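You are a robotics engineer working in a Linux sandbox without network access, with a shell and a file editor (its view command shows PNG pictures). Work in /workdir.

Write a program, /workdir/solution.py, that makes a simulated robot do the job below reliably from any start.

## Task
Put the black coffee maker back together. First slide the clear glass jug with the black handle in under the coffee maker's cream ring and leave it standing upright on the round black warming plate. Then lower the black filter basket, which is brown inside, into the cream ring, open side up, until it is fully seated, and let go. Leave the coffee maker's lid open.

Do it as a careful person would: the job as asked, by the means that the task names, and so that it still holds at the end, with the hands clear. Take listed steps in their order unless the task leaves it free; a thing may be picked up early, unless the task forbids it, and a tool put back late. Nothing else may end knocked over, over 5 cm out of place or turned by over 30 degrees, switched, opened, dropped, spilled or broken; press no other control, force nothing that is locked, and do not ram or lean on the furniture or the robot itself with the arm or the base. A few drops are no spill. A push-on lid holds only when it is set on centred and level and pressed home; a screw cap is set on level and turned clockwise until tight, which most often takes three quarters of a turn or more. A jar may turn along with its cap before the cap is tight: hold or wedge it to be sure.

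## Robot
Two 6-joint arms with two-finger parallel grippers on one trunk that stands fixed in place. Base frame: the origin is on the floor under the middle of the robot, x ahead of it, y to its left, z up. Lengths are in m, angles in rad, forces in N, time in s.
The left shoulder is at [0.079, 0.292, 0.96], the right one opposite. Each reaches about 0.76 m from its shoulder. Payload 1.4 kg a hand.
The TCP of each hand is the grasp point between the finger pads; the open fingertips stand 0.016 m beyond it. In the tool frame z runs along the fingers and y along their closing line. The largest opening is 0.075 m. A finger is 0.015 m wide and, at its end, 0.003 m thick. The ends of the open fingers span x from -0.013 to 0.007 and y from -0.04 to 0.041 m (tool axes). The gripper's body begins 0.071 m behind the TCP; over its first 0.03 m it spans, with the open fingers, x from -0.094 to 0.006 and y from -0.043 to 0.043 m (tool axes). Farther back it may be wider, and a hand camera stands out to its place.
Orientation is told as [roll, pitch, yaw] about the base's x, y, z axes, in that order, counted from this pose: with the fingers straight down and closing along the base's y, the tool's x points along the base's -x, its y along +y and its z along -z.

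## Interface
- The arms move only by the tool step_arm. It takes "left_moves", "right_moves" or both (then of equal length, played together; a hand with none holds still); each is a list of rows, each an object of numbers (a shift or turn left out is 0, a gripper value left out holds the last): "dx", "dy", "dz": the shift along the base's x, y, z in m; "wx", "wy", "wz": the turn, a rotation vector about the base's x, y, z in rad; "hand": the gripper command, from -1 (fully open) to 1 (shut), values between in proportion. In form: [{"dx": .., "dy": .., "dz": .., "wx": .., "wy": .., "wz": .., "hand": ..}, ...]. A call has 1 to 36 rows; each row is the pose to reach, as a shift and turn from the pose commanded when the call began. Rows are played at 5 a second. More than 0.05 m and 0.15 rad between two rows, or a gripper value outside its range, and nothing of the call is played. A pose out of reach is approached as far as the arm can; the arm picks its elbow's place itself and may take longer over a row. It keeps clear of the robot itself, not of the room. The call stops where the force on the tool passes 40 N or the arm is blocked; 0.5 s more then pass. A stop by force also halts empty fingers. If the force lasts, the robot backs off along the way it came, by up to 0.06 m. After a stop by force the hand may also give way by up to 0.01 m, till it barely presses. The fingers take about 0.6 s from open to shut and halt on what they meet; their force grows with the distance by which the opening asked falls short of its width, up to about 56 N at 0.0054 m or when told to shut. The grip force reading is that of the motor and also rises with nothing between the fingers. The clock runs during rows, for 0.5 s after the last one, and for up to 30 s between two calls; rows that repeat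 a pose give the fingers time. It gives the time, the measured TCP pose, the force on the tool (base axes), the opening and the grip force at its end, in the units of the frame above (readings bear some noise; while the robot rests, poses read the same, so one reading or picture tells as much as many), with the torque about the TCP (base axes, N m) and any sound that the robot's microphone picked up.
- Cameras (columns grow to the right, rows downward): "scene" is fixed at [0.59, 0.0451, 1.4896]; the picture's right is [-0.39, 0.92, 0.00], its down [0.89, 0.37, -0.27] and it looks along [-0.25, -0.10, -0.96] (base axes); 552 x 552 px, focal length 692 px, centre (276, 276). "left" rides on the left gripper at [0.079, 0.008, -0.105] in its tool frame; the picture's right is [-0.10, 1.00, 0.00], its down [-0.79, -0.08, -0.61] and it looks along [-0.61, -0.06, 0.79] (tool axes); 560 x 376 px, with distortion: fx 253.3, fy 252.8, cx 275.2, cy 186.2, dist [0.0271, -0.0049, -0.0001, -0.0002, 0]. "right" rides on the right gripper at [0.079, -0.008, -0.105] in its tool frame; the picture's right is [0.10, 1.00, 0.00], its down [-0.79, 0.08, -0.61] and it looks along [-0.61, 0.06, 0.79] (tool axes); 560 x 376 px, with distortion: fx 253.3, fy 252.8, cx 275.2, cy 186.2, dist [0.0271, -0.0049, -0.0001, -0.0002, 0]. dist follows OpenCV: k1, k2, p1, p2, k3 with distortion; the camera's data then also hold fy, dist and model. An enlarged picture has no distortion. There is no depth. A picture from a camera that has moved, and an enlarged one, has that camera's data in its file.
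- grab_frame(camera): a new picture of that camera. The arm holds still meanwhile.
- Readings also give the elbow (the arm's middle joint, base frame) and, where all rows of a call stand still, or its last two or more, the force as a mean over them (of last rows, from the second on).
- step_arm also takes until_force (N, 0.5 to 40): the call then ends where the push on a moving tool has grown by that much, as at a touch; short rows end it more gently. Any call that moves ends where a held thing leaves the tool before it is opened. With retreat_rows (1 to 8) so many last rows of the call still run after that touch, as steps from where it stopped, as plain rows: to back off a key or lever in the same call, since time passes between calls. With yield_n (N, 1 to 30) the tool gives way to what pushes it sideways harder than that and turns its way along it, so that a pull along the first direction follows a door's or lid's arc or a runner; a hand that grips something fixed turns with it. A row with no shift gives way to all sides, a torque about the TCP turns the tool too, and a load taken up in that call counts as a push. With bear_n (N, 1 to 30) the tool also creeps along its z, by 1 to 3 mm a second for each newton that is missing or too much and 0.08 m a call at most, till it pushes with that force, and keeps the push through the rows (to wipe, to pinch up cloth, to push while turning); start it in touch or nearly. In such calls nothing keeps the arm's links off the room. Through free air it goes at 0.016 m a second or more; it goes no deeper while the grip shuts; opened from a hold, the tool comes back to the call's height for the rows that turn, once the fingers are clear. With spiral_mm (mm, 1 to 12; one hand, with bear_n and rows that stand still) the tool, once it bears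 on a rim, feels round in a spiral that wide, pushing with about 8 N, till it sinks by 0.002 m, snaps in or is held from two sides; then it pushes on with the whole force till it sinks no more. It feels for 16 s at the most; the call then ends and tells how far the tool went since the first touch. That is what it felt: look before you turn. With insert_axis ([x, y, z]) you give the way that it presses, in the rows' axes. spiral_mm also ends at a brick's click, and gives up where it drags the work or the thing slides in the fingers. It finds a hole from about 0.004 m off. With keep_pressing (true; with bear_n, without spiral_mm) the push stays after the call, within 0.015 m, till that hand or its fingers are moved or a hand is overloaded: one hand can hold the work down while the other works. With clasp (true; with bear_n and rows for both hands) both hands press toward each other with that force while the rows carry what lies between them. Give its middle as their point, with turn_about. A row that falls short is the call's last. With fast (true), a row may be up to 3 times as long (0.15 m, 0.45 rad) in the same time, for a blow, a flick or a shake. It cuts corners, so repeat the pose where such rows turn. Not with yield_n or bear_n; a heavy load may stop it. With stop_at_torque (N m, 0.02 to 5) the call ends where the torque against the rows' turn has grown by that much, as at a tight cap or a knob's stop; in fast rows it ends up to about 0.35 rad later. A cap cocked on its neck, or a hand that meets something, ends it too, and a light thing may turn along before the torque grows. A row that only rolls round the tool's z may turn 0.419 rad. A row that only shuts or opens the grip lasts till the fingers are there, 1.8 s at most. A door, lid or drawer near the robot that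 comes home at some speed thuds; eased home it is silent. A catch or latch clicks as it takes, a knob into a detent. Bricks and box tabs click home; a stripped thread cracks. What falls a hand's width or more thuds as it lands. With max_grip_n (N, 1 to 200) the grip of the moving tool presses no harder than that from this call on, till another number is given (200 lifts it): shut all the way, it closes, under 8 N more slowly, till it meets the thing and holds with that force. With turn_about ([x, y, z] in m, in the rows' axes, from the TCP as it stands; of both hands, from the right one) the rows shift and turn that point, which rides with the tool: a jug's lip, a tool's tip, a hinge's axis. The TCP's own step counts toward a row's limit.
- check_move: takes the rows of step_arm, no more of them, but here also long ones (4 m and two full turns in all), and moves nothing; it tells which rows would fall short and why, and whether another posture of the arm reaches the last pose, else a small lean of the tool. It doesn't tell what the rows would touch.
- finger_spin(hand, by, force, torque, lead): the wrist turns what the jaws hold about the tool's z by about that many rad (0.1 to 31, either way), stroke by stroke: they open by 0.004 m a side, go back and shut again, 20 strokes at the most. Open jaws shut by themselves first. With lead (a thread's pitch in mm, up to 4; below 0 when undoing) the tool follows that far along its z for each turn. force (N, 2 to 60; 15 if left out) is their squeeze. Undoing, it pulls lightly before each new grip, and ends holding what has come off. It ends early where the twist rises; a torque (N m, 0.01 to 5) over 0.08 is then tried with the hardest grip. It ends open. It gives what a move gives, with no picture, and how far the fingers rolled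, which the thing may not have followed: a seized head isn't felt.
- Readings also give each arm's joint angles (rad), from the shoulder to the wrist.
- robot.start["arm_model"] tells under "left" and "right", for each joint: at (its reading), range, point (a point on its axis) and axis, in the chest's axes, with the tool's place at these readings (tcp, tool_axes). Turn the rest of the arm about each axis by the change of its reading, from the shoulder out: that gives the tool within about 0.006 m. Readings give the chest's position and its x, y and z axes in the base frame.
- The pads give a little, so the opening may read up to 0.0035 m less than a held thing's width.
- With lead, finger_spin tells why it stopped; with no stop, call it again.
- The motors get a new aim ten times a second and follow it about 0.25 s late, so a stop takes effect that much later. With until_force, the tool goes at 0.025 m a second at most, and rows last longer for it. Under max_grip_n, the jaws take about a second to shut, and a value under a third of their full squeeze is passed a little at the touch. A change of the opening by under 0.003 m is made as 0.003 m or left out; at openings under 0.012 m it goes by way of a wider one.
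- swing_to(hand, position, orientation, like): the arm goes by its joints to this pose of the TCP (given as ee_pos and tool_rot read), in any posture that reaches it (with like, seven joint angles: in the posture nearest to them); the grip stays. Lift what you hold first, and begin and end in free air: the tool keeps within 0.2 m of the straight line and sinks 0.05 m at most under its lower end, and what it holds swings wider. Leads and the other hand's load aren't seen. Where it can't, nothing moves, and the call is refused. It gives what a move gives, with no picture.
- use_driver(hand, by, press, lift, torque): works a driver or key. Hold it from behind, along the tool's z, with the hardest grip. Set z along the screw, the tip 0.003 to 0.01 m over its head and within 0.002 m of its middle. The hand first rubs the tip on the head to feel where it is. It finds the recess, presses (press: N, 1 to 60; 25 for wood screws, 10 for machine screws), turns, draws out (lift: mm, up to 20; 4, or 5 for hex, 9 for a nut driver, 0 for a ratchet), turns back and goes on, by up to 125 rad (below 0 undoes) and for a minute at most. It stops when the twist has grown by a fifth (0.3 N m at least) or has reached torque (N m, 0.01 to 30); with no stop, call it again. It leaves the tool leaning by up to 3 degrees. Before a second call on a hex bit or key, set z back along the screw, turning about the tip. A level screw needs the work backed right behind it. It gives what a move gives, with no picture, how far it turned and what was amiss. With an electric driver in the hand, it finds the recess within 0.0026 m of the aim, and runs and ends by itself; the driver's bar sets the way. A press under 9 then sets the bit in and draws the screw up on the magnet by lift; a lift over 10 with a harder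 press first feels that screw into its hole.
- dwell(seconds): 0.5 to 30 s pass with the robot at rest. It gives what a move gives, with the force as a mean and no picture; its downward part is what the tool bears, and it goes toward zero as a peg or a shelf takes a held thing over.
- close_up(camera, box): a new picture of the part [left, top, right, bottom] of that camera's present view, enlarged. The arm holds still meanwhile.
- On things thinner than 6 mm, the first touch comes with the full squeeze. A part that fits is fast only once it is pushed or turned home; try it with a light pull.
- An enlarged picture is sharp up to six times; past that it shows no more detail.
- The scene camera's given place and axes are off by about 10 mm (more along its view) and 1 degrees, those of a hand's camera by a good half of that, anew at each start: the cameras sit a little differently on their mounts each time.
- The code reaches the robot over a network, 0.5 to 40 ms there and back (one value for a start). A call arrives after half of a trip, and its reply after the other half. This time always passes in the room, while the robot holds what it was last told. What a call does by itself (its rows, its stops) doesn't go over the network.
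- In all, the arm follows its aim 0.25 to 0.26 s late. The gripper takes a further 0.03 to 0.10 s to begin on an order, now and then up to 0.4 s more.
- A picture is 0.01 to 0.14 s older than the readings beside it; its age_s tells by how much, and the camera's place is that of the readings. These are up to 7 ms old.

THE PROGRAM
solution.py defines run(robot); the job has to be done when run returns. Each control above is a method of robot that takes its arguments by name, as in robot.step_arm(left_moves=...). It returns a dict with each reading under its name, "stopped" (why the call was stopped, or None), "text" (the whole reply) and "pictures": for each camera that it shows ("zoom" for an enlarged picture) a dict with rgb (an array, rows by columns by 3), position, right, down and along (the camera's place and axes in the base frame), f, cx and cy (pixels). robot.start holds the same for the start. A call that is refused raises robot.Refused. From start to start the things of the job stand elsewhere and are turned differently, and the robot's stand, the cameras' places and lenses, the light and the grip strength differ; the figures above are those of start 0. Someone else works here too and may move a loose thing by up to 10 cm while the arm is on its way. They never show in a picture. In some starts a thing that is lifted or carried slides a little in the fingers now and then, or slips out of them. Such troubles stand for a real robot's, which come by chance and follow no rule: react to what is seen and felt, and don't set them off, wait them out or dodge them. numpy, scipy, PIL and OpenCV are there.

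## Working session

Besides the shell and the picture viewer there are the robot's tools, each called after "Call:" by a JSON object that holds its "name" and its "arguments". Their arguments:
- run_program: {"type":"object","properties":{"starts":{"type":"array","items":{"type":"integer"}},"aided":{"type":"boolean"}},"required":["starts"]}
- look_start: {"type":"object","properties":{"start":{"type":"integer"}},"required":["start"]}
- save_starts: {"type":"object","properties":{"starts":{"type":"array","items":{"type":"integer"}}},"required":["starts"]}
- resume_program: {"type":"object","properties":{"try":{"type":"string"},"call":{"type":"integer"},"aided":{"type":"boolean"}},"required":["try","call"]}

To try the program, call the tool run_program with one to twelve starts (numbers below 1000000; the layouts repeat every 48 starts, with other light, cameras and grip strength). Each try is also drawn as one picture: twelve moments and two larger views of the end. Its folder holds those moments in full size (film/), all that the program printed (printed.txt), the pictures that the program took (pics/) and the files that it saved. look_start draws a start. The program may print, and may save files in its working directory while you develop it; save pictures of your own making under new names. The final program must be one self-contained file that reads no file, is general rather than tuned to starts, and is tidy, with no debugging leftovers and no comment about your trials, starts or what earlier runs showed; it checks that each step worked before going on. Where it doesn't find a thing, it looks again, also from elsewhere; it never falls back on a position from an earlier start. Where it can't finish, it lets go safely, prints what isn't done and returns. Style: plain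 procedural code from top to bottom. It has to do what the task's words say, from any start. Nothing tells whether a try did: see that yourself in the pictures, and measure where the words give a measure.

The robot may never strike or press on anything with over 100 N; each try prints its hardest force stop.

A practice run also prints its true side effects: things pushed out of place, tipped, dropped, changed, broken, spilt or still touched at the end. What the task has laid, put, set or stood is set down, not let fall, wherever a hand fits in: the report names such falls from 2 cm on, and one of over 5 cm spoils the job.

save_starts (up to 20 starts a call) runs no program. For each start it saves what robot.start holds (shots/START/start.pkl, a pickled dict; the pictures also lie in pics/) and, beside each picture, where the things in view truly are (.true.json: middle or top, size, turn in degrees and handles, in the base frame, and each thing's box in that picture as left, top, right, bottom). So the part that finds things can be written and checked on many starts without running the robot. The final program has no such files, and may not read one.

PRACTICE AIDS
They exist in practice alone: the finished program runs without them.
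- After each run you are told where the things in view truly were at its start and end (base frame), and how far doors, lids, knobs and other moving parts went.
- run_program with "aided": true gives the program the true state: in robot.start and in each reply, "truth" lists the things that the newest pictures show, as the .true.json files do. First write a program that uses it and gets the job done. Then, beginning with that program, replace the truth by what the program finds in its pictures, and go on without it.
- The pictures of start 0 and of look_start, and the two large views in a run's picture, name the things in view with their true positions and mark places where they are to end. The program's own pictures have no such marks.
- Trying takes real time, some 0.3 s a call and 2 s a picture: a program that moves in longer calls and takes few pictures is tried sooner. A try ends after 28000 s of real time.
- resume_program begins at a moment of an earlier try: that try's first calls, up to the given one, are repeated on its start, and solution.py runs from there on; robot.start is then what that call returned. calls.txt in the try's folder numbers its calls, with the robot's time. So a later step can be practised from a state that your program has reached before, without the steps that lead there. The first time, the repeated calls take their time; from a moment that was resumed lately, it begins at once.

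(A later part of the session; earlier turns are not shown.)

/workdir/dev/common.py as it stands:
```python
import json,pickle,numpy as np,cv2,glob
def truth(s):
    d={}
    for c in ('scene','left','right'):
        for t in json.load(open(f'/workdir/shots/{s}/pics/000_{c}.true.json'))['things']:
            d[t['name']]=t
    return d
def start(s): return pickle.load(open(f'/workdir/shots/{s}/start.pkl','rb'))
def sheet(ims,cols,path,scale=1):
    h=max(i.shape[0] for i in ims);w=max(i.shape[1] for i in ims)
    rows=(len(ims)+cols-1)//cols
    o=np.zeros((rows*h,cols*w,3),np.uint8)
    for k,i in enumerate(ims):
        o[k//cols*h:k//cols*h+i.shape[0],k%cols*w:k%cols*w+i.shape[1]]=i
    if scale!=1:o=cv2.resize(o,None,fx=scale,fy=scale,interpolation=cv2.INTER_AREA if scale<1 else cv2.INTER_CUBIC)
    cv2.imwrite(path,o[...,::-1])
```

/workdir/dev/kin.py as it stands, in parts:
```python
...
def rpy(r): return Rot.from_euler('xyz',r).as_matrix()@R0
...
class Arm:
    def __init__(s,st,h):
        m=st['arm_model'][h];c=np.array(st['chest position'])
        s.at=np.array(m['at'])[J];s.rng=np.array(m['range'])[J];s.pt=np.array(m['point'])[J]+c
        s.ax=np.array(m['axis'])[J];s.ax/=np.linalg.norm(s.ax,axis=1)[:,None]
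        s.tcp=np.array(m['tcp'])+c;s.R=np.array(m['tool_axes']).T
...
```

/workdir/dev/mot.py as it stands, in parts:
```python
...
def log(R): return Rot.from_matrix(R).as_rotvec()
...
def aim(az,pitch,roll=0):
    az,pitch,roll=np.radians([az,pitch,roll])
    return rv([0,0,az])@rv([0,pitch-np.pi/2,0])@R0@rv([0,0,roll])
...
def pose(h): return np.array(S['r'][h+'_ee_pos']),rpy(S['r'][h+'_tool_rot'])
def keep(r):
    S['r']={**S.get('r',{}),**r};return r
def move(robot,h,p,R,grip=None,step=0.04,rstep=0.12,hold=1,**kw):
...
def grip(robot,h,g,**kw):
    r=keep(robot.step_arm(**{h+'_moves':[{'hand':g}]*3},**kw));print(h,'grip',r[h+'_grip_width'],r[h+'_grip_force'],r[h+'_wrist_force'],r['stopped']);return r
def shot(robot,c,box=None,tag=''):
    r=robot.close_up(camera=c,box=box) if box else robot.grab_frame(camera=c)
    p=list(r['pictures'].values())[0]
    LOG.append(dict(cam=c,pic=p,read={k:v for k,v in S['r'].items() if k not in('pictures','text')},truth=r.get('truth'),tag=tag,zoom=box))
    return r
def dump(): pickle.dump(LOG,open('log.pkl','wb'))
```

View /workdir/view/a.png

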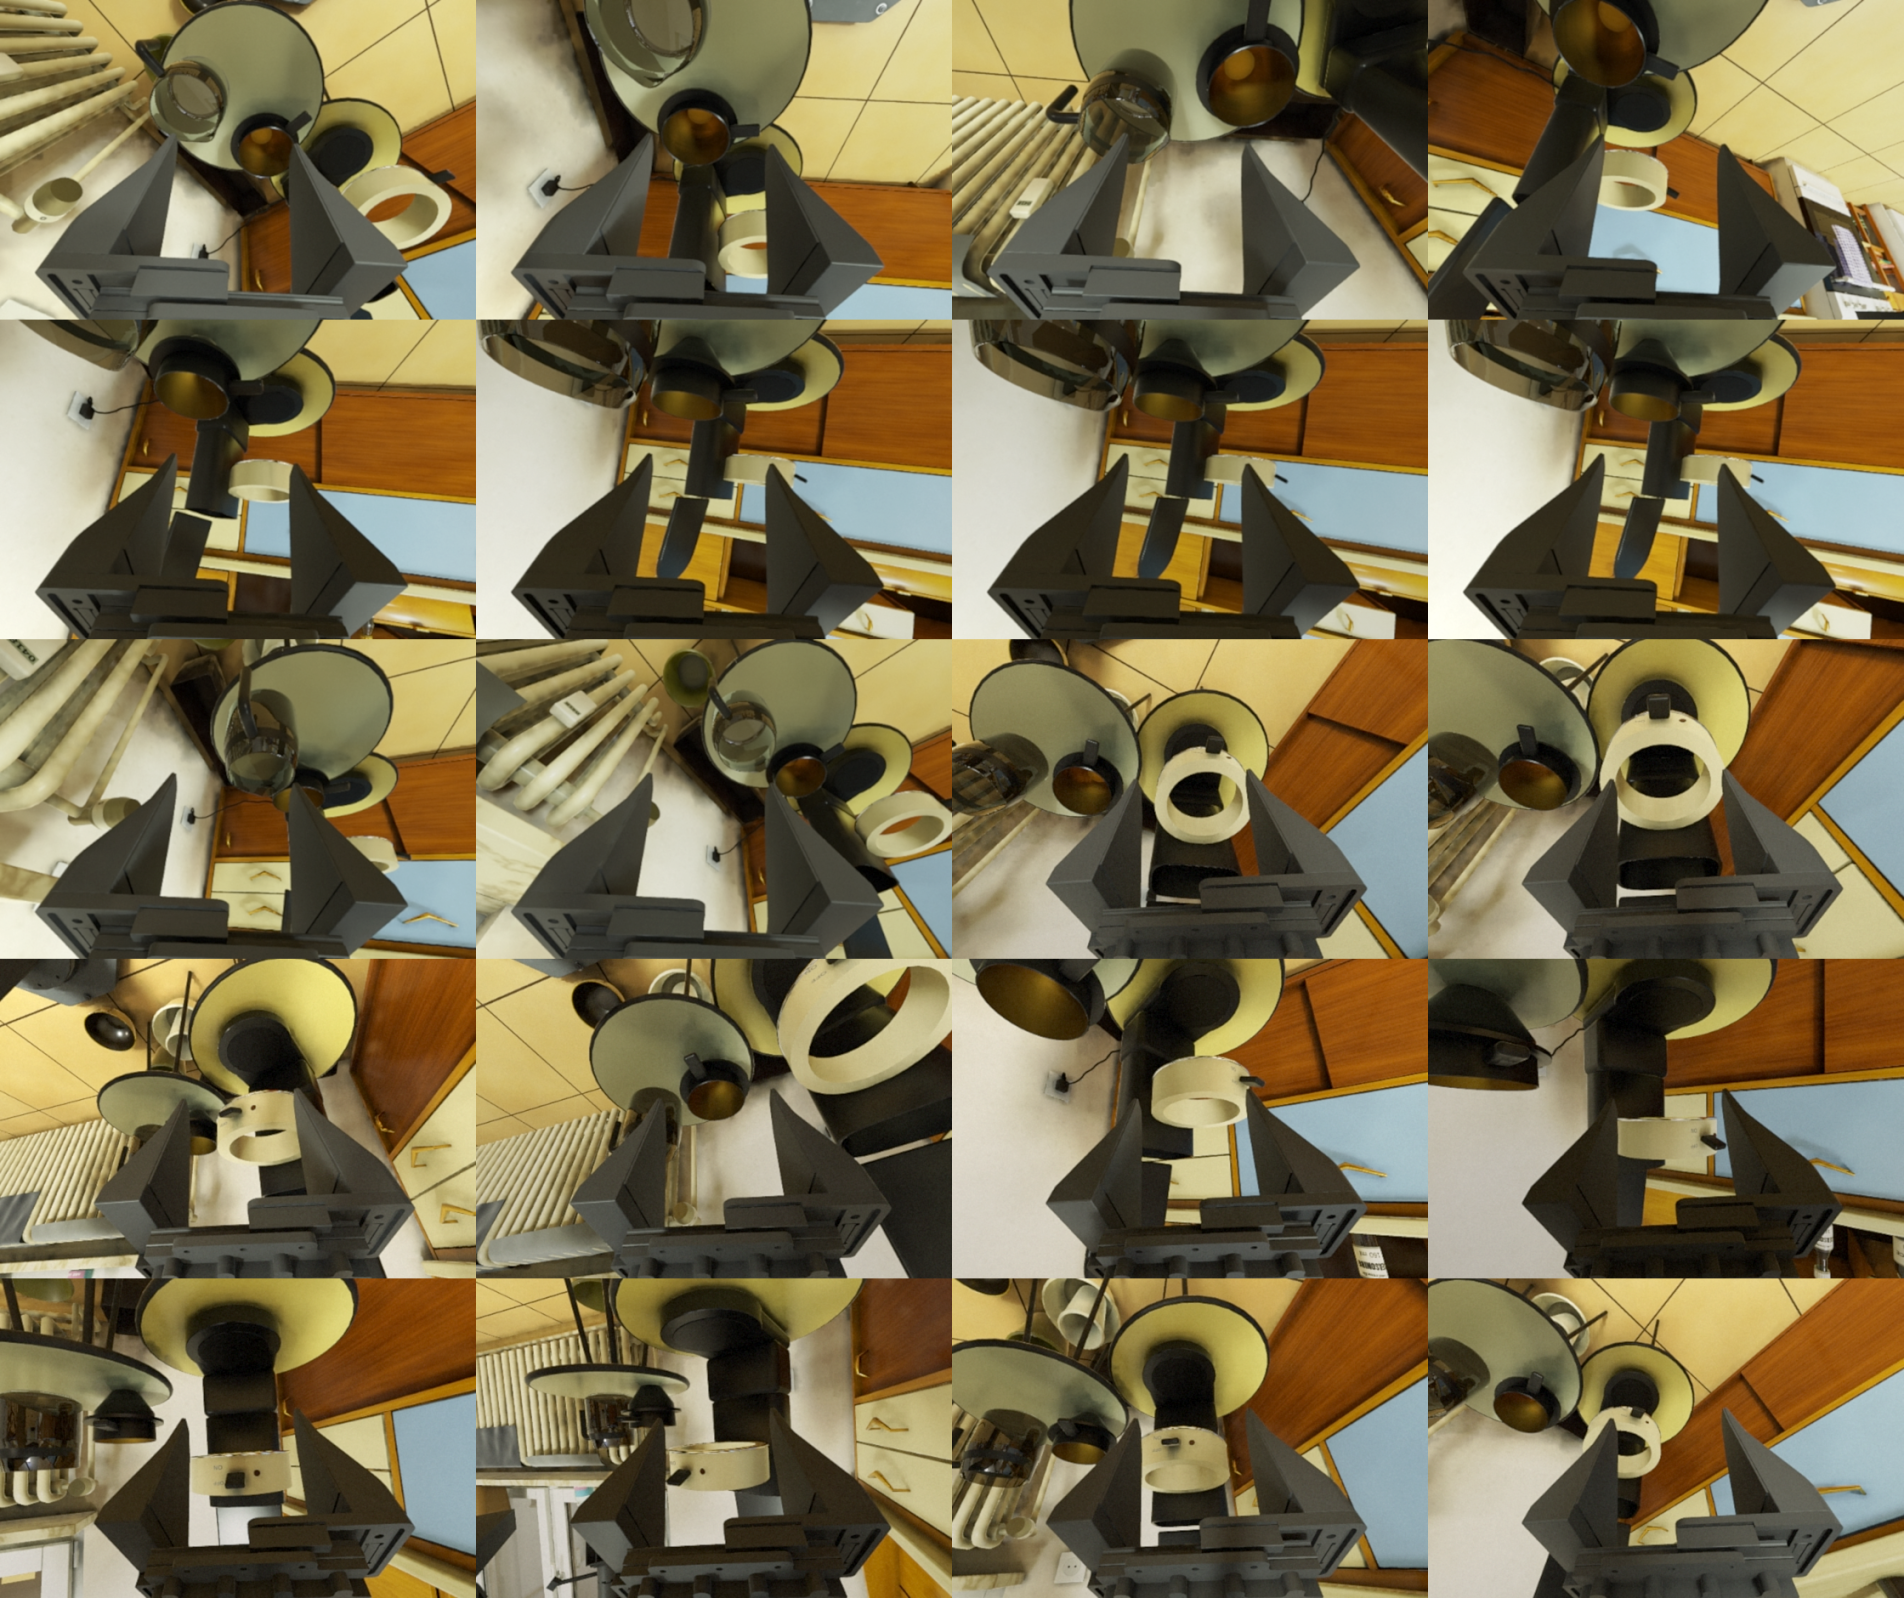

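```bash
cd /workdir/dev; cat > rect.py <<'E'
from common import *
def rect(f,c,n=None,R=0.115,z0=-0.01,z1=0.15,s=4000):
    im=cv2.imread(f+'.png')[...,::-1];p=json.load(open(f+'.json'))
    pos=np.array(p['position']);c=np.array(c,float)
    d=c-pos;d[2]=0;d/=np.linalg.norm(d);e=np.array([d[1],-d[0],0]) if n is None else np.array(n)
    xs=np.arange(-R,R,1/s);zs=np.arange(z1,z0,-1/s)
    X=c+xs[None,:,None]*e+zs[:,None,None]*np.array([0,0,1.])-pos
    w=X@p['along'];u=p['cx']+p['f']*(X@p['right'])/w;v=p['cy']+p['f']*(X@p['down'])/w
    o=cv2.remap(im,(u-.5).astype('f'),(v-.5).astype('f'),cv2.INTER_CUBIC);o=(255*(o/255.)**0.7).astype(np.uint8)
    for x in range(-110,111,10):
        px=int((x/1000+R)*s);o[::4,px]=(0,0,255);cv2.putText(o,str(x),(px-10,12),0,0.4,(255,0,0))
    for z in range(int(z0*1000)+10,int(z1*1000),10):
        px=int((z1-z/1000)*s);o[px,::4]=(0,0,255);cv2.putText(o,str(z),(0,px+4),0,0.4,(255,0,0))
    return o
if __name__=='__main__':
    u=lambda y:np.array([np.cos(np.radians(y)),np.sin(np.radians(y)),0])
    ims=[rect('../runs/004_start2/pics/001_zoom',np.array([0.457,-0.165,0.48])-0.0235*u(-135),u(-135)),
    rect('../runs/004_start9/pics/002_zoom',np.array([0.399,-0.062,0.48])-0.016*u(52)),
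    rect('../runs/004_start9/pics/003_zoom',np.array([0.556,0.168,0.58]),-u(155)),
    rect('../runs/004_start9/pics/001_zoom',np.array([0.476,-0.221,0.48])-0.0235*u(56))]
    sheet(ims,2,'../view/a.png')
E
python3 rect.py; python3 -c "
import pickle
L=pickle.load(open('../runs/005_start0/log.pkl','rb'))
for l in L[2:22:2]: print(l['read']['right_joint angles'],l['read']['right_ee_pos'])
"
```

```text
[0.415, 0.897, 0.0, 1.288, 1.112, 1.503, 0.412] [0.4001, -0.1185, 0.8032]
[0.522, 0.967, 0.0, 1.367, 0.799, 1.564, -0.171] [0.4226, -0.0989, 0.743]
[0.447, 0.981, 0.0, 1.4, 0.763, 1.637, 1.306] [0.4431, -0.0819, 0.7281]
[0.567, 0.817, 0.0, 1.67, 0.386, 1.354, -0.604] [0.4232, -0.055, 0.7397]
[0.646, 0.614, 0.0, 2.363, -0.445, 1.585, 0.012] [0.3584, -0.0769, 0.7218]
[0.634, 0.932, 0.0, 2.63, -1.264, 1.644, 0.052] [0.3371, -0.1087, 0.6767]
[0.614, 0.944, 0.0, 2.641, -1.292, 1.637, 0.047] [0.3381, -0.1153, 0.6757]
[0.614, 0.944, 0.0, 2.641, -1.292, 1.637, 0.047] [0.3381, -0.1153, 0.6757]
[0.089, 0.34, 0.0, 2.531, -0.051, 1.484, -0.246] [0.3251, -0.2725, 0.7469]
[0.141, 0.384, 0.0, 1.88, 0.864, 1.562, 0.134] [0.3616, -0.25, 0.8538]
```

View /workdir/view/a.png

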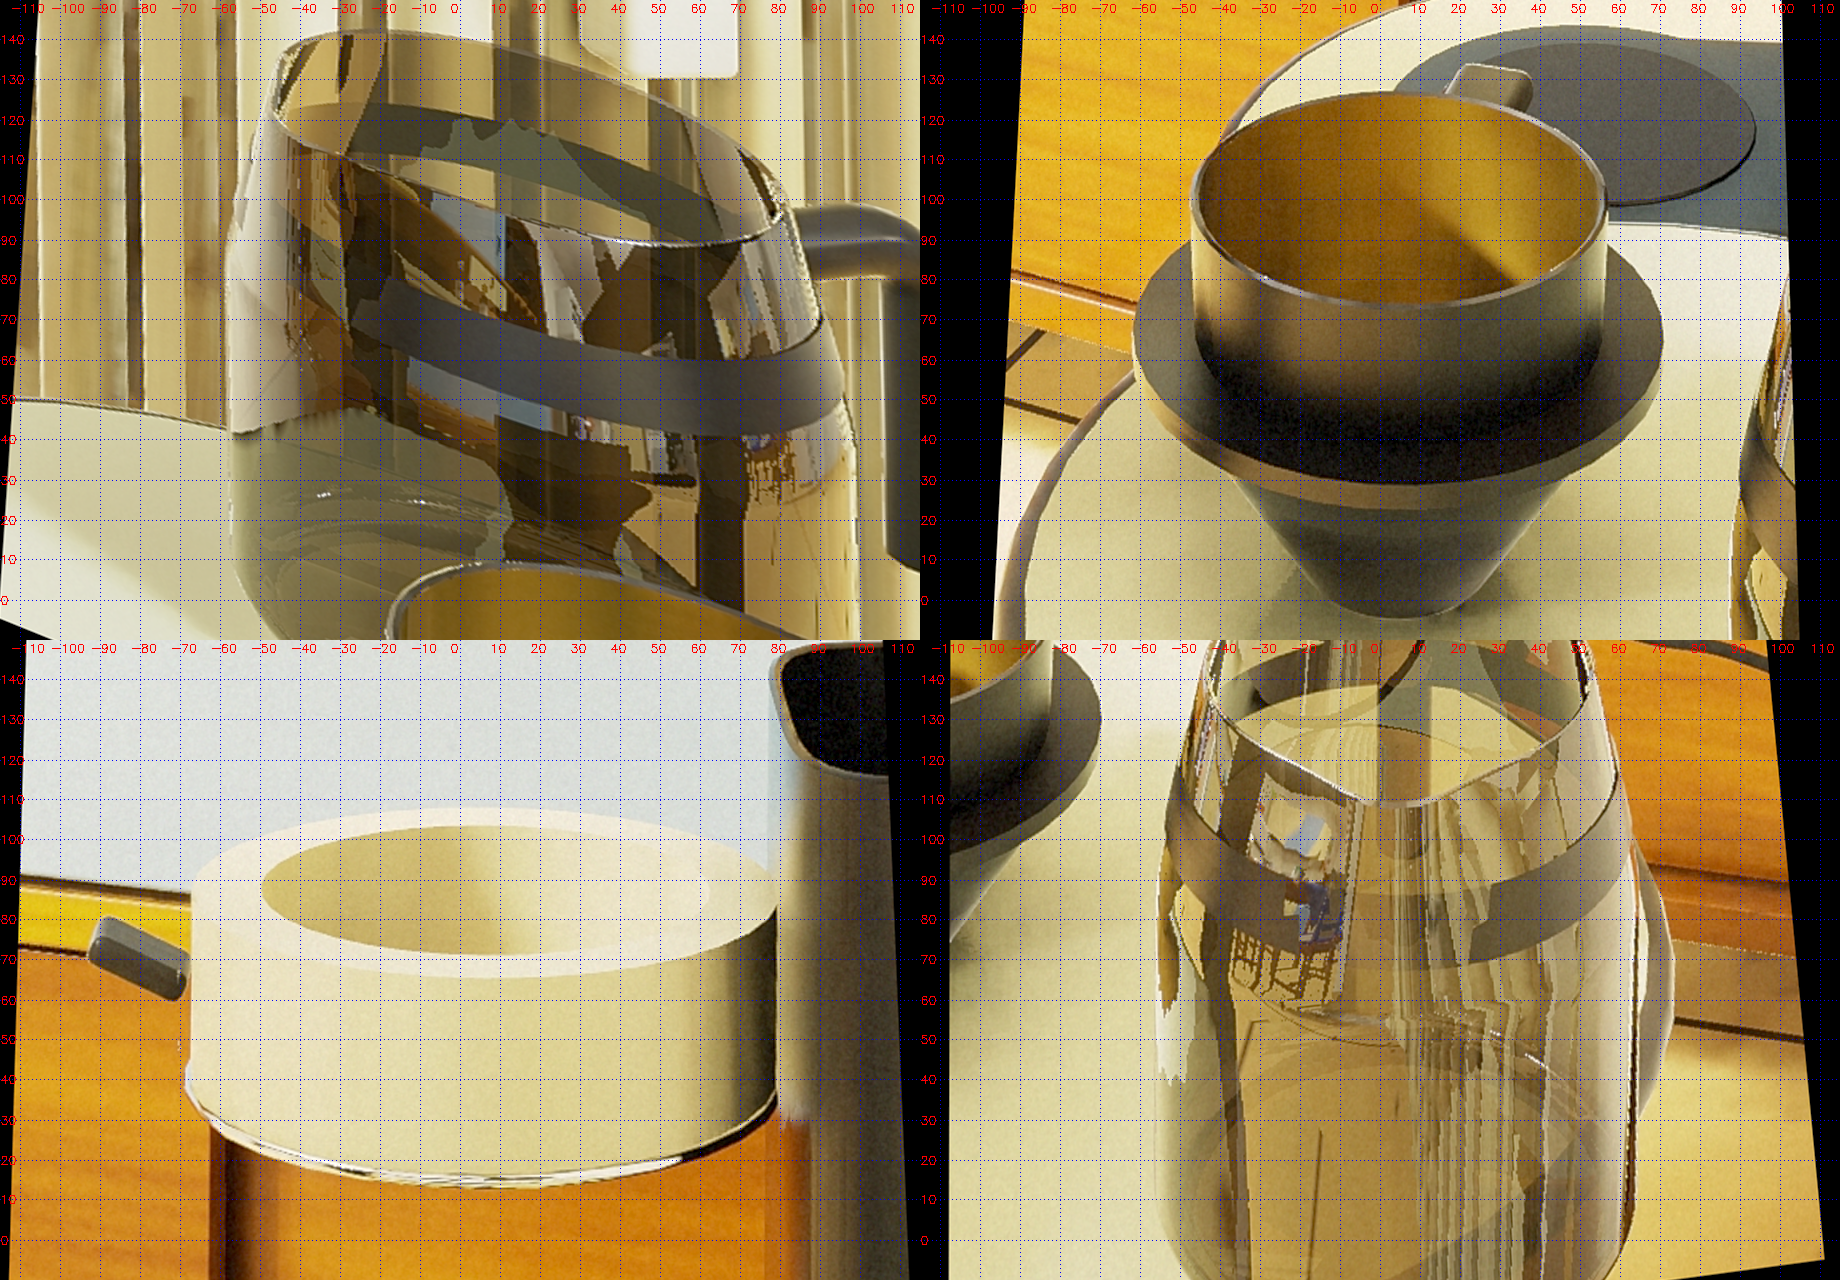

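```bash
cd /workdir; cat dev/mot.py > solution.py; cat >> solution.py <<'E'
def rows(h,p,R,n=10):
    p0,Ra=pose(h);d=np.array(p)-p0;w=log(R@Ra.T)
    return [dict(zip(('dx','dy','dz','wx','wy','wz'),map(float,np.r_[d,w]*k/n))) for k in range(1,n+1)]
def run(robot):
    keep(robot.start)
    p=robot.start['pictures']['scene']
    def box(X,r):
        d=np.array(X)-p['position'];w=d@p['along']
        u,v,h=p['cx']+p['f']*d@p['right']/w,p['cy']+p['f']*d@p['down']/w,r*p['f']/w
        u=np.clip(u,h,552-h);v=np.clip(v,h,552-h)
        return [int(u-h),int(v-h),int(u+h),int(v+h)]
    for pp,az,pi in (((0.33,-0.12,0.66),30,40),((0.37,-0.25,0.57),45,30),((0.37,-0.25,0.57),45,45),((0.40,-0.20,0.57),20,30)):
        r=robot.check_move(right_moves=rows('right',pp,aim(az,pi)));print(r)
    move(robot,'left',(0.36,0.35,0.9),aim(0,90))
    for az in (-6,84,-96,39):
        move(robot,'right',(0.36,-0.2,0.72),aim(az,90))
        shot(robot,'scene',box(pose('right')[0]+[0,0,0.08],0.14))
    grip(robot,'right',1)
    move(robot,'right',(0.36,-0.2,0.72),aim(84,90))
    shot(robot,'scene',box(pose('right')[0]+[0,0,0.08],0.14))
    shot(robot,'right')
    move(robot,'right',(0.36,-0.2,0.72),aim(-6,90))
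    shot(robot,'scene',box(pose('right')[0]+[0,0,0.01],0.06))
    dump()
E
```

```text
(no output)
```

Call:
{"name": "run_program", "arguments": {"starts": [5]}}

```text
start 5: the program ran to its end; ended at 25 s after 19 calls; force stops 0; side effects: none; picture: runs/006_start5/film.png
truly, at the start (base frame, m): coffee jug middle [0.397, -0.196, 0.547], turned -47.0 degrees; warming plate top [0.556, 0.168, 0.449], turned -115.0 degrees; filter basket middle [0.481, -0.024, 0.526], turned 133.0 degrees; basket holder top [0.556, 0.168, 0.603], turned -115.0 degrees; coffee maker switch middle [0.478, 0.204, 0.639], turned to 0.0 degrees (shut 0.0, open 50.0); radiator valve middle [0.584, -0.357, 0.668], turned to 0.0 degrees (shut 0.0, open 250.0); coffee maker lid middle [0.713, 0.094, 0.819], turned to 100.0 degrees (shut 0.0, open 100.0)
truly, at the end (base frame, m): coffee jug middle [0.397, -0.196, 0.547], turned -47.0 degrees; warming plate top [0.556, 0.168, 0.449], turned -115.0 degrees; filter basket middle [0.481, -0.024, 0.526], turned 133.0 degrees; basket holder top [0.556, 0.168, 0.603], turned -115.0 degrees; radiator valve middle [0.584, -0.357, 0.668], turned to 0.0 degrees (shut 0.0, open 250.0); high side table middle [0.453, -0.099, 0.239], turned -135.0 degrees; coffee maker switch middle [0.478, 0.204, 0.639], turned to 0.0 degrees (shut 0.0, open 50.0); seasoning bottle middle [0.675, 0.59, 0.925], turned -45.0 degrees; coffee maker lid middle [0.713, 0.094, 0.819], turned to 100.0 degrees (shut 0.0, open 100.0)
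truly, parts that move: coffee maker switch turns from 0 (shut) to 50 (open) degrees: 0 at the start, 0 to 0 on the way, 0 at the end; radiator valve turns from 0 (shut) to 250 (open) degrees: 0 at the start, 0 to 0 on the way, 0 at the end; coffee maker lid turns from 0 (shut) to 100 (open) degrees: 100 at the start, 100 to 100 on the way, 100 at the end
{'stopped': None, 'text': "right hand would fall short: row 10 (row 10: the arm would meet the robot's body; short by 0.016 m and 0.07 rad; no clear posture reaches the last pose from here; it does with the tool turned by [-0.192, 0.105, -0.14] rad about the base axes)", 'right hand would fall short': "row 10 (row 10: the arm would meet the robot's body; short by 0.016 m and 0.07 rad; no clear posture reaches the last pose from here; it does with the tool turned by [-0.192, 0.105, -0.14] rad about the base axes)", 'pictures': {}}
{'stopped': None, 'text': 'every row is in reach', 'every row is in reach': '', 'pictures': {}}
{'stopped': None, 'text': 'every row is in reach', 'every row is in reach': '', 'pictures': {}}
{'stopped': None, 'text': 'right hand would fall short: row 9, 10 (row 9: joint 4 at its end (1 is at the shoulder); short by 0.005 m and 0.017 rad; no clear posture reaches the last pose from here; it does with the tool turned by [-0.157, 0.14, -0.157] rad about the base axes)', 'right hand would fall short': 'row 9, 10 (row 9: joint 4 at its end (1 is at the shoulder); short by 0.005 m and 0.017 rad; no clear posture reaches the last pose from here; it does with the tool turned by [-0.157, 0.14, -0.157] rad about the base axes)', 'pictures': {}}
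left move err [-0.0024  0.0009  0.0035] [0.2 0.  0.2] F [-3.9, -0.1, -1.0] T [0.03, 0.0, 0.07] w 0.0751 0.0 None []
right move err [0.0031 0.0009 0.0031] [ 0.3 -0.6 -0.2] F [-2.4, -0.3, 3.3] T [0.04, 0.1, -0.07] w 0.0751 0.1 None []
right move err [-0.005  -0.0022 -0.0061] [-0.9  0.5 -0.4] F [2.8, 0.4, -2.6] T [0.02, 0.03, -0.03] w 0.0751 0.0 None []
right move err [-0.0004  0.0013 -0.0008] [-0.5  1.8  1.1] F [2.4, 0.4, -2.8] T [-0.07, 0.02, 0.04] w 0.0751 0.0 None []
right move err [ 0.0049 -0.0004  0.0055] [ 0.5  0.5 -1.2] F [0.9, 0.3, 0.4] T [-0.02, 0.0, -0.03] w 0.0751 0.0 None []
right grip 0.0 34.5 [-0.8, -1.2, -0.1] None
right move err [-0.003  -0.0008 -0.004 ] [-0.1  0.9 -0.2] F [3.2, 0.9, -1.8] T [-0.01, 0.05, 0.01] w 0.0 34.7 None []
right move err [0.0014 0.0027 0.0026] [-0.7 -0.1  1.4] F [0.9, 0.1, 0.4] T [-0.03, 0.01, 0.03] w 0.0 34.7 None []
```

```bash
cd /workdir/dev; python3 -c "
from common import *
L=pickle.load(open('../runs/006_start5/log.pkl','rb'))
ims=[l['pic']['rgb'] for l in L]
ims=[(255*(i/255.)**0.55).astype(np.uint8) for i in ims]
sheet(ims,4,'../view/a.png',0.85)
"
```

```text
(no output)
```

View /workdir/view/a.png

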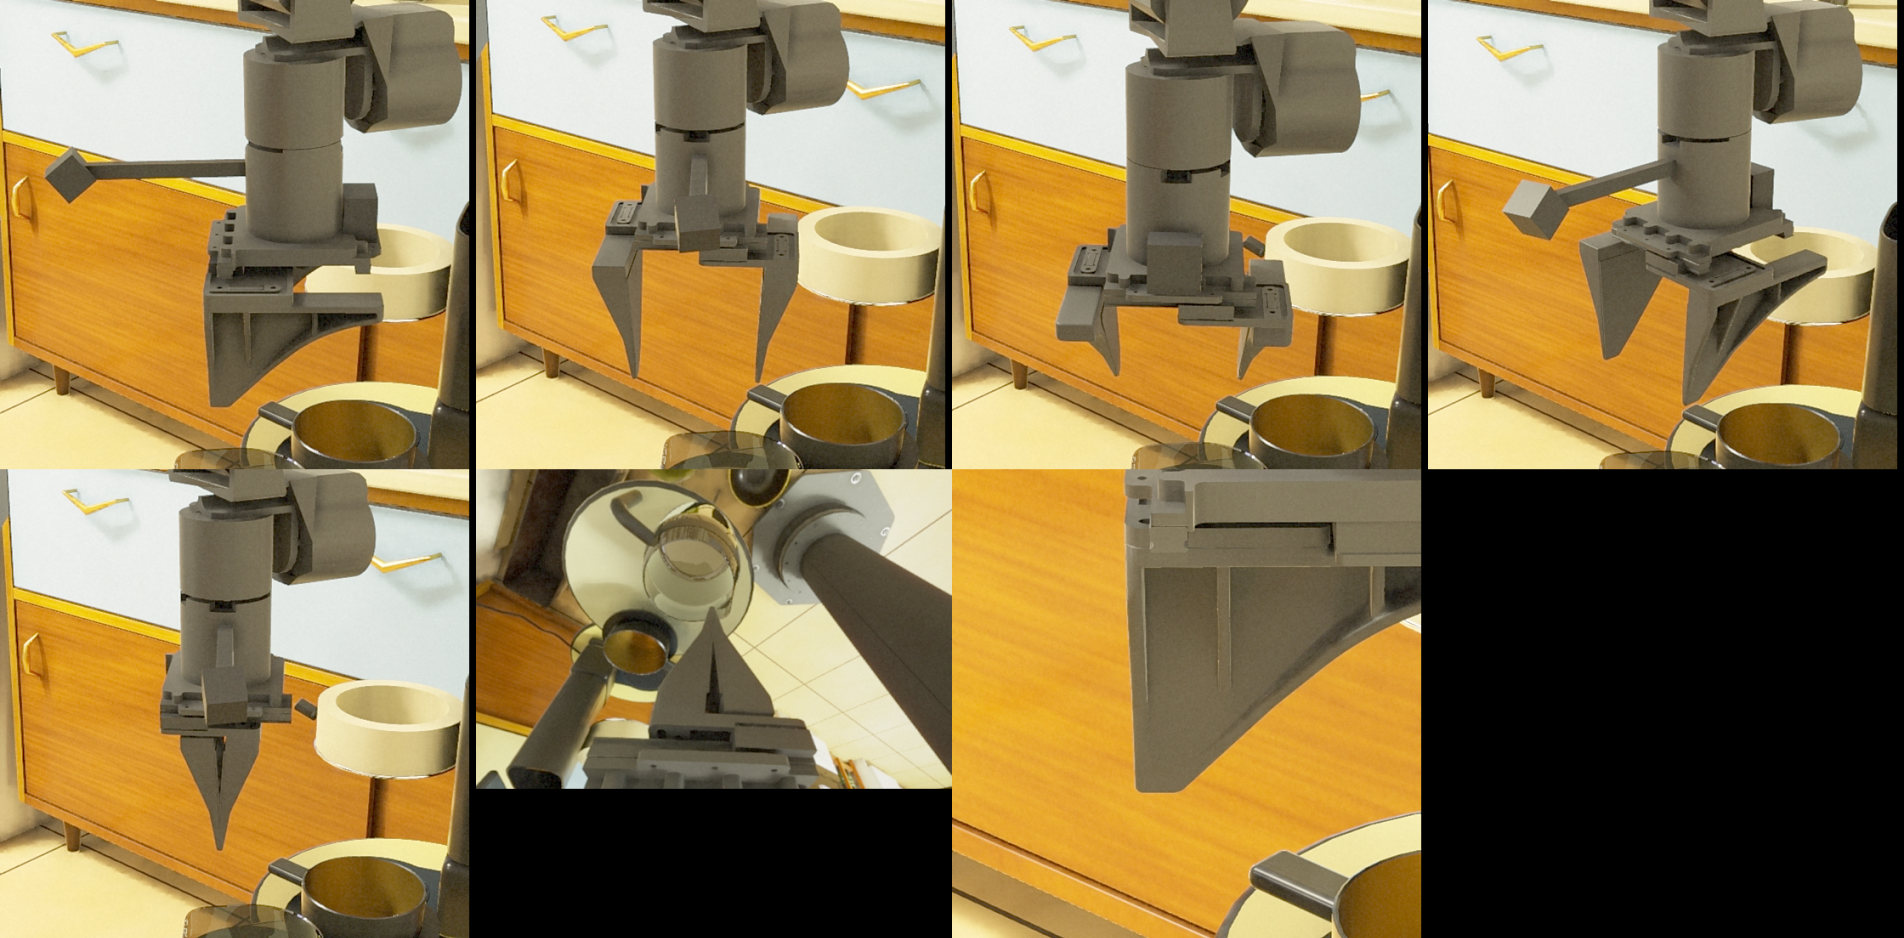

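```bash
cd /workdir/dev; ls ../runs/006_start5/pics | tr '\n' ' '; python3 -c "
from rect import *
from kin import *
L=pickle.load(open('../runs/006_start5/log.pkl','rb'))
fs=sorted(glob.glob('../runs/006_start5/pics/*zoom.png'))
ims=[]
for i,ax,off in ((0,0,(0,-0.0375,0)),(1,1,(0.006,0,0))):
    r=L[i]['read'];R=rpy(r['right_tool_rot']);p=np.array(r['right_ee_pos'])+R@off
    ims.append(rect(fs[i][:-4],p,R[:,ax],z0=-0.03,z1=0.24,R=0.115))
sheet(ims,2,'../view/a.png')
"
```

```text
000_left.json 000_left.png 000_right.json 000_right.png 000_scene.json 000_scene.png 007_zoom.json 007_zoom.png 010_zoom.json 010_zoom.png 013_zoom.json 013_zoom.png 015_zoom.json 015_zoom.png 019_zoom.json 019_zoom.png 020_right.json 020_right.png 023_zoom.json 023_zoom.png 
```

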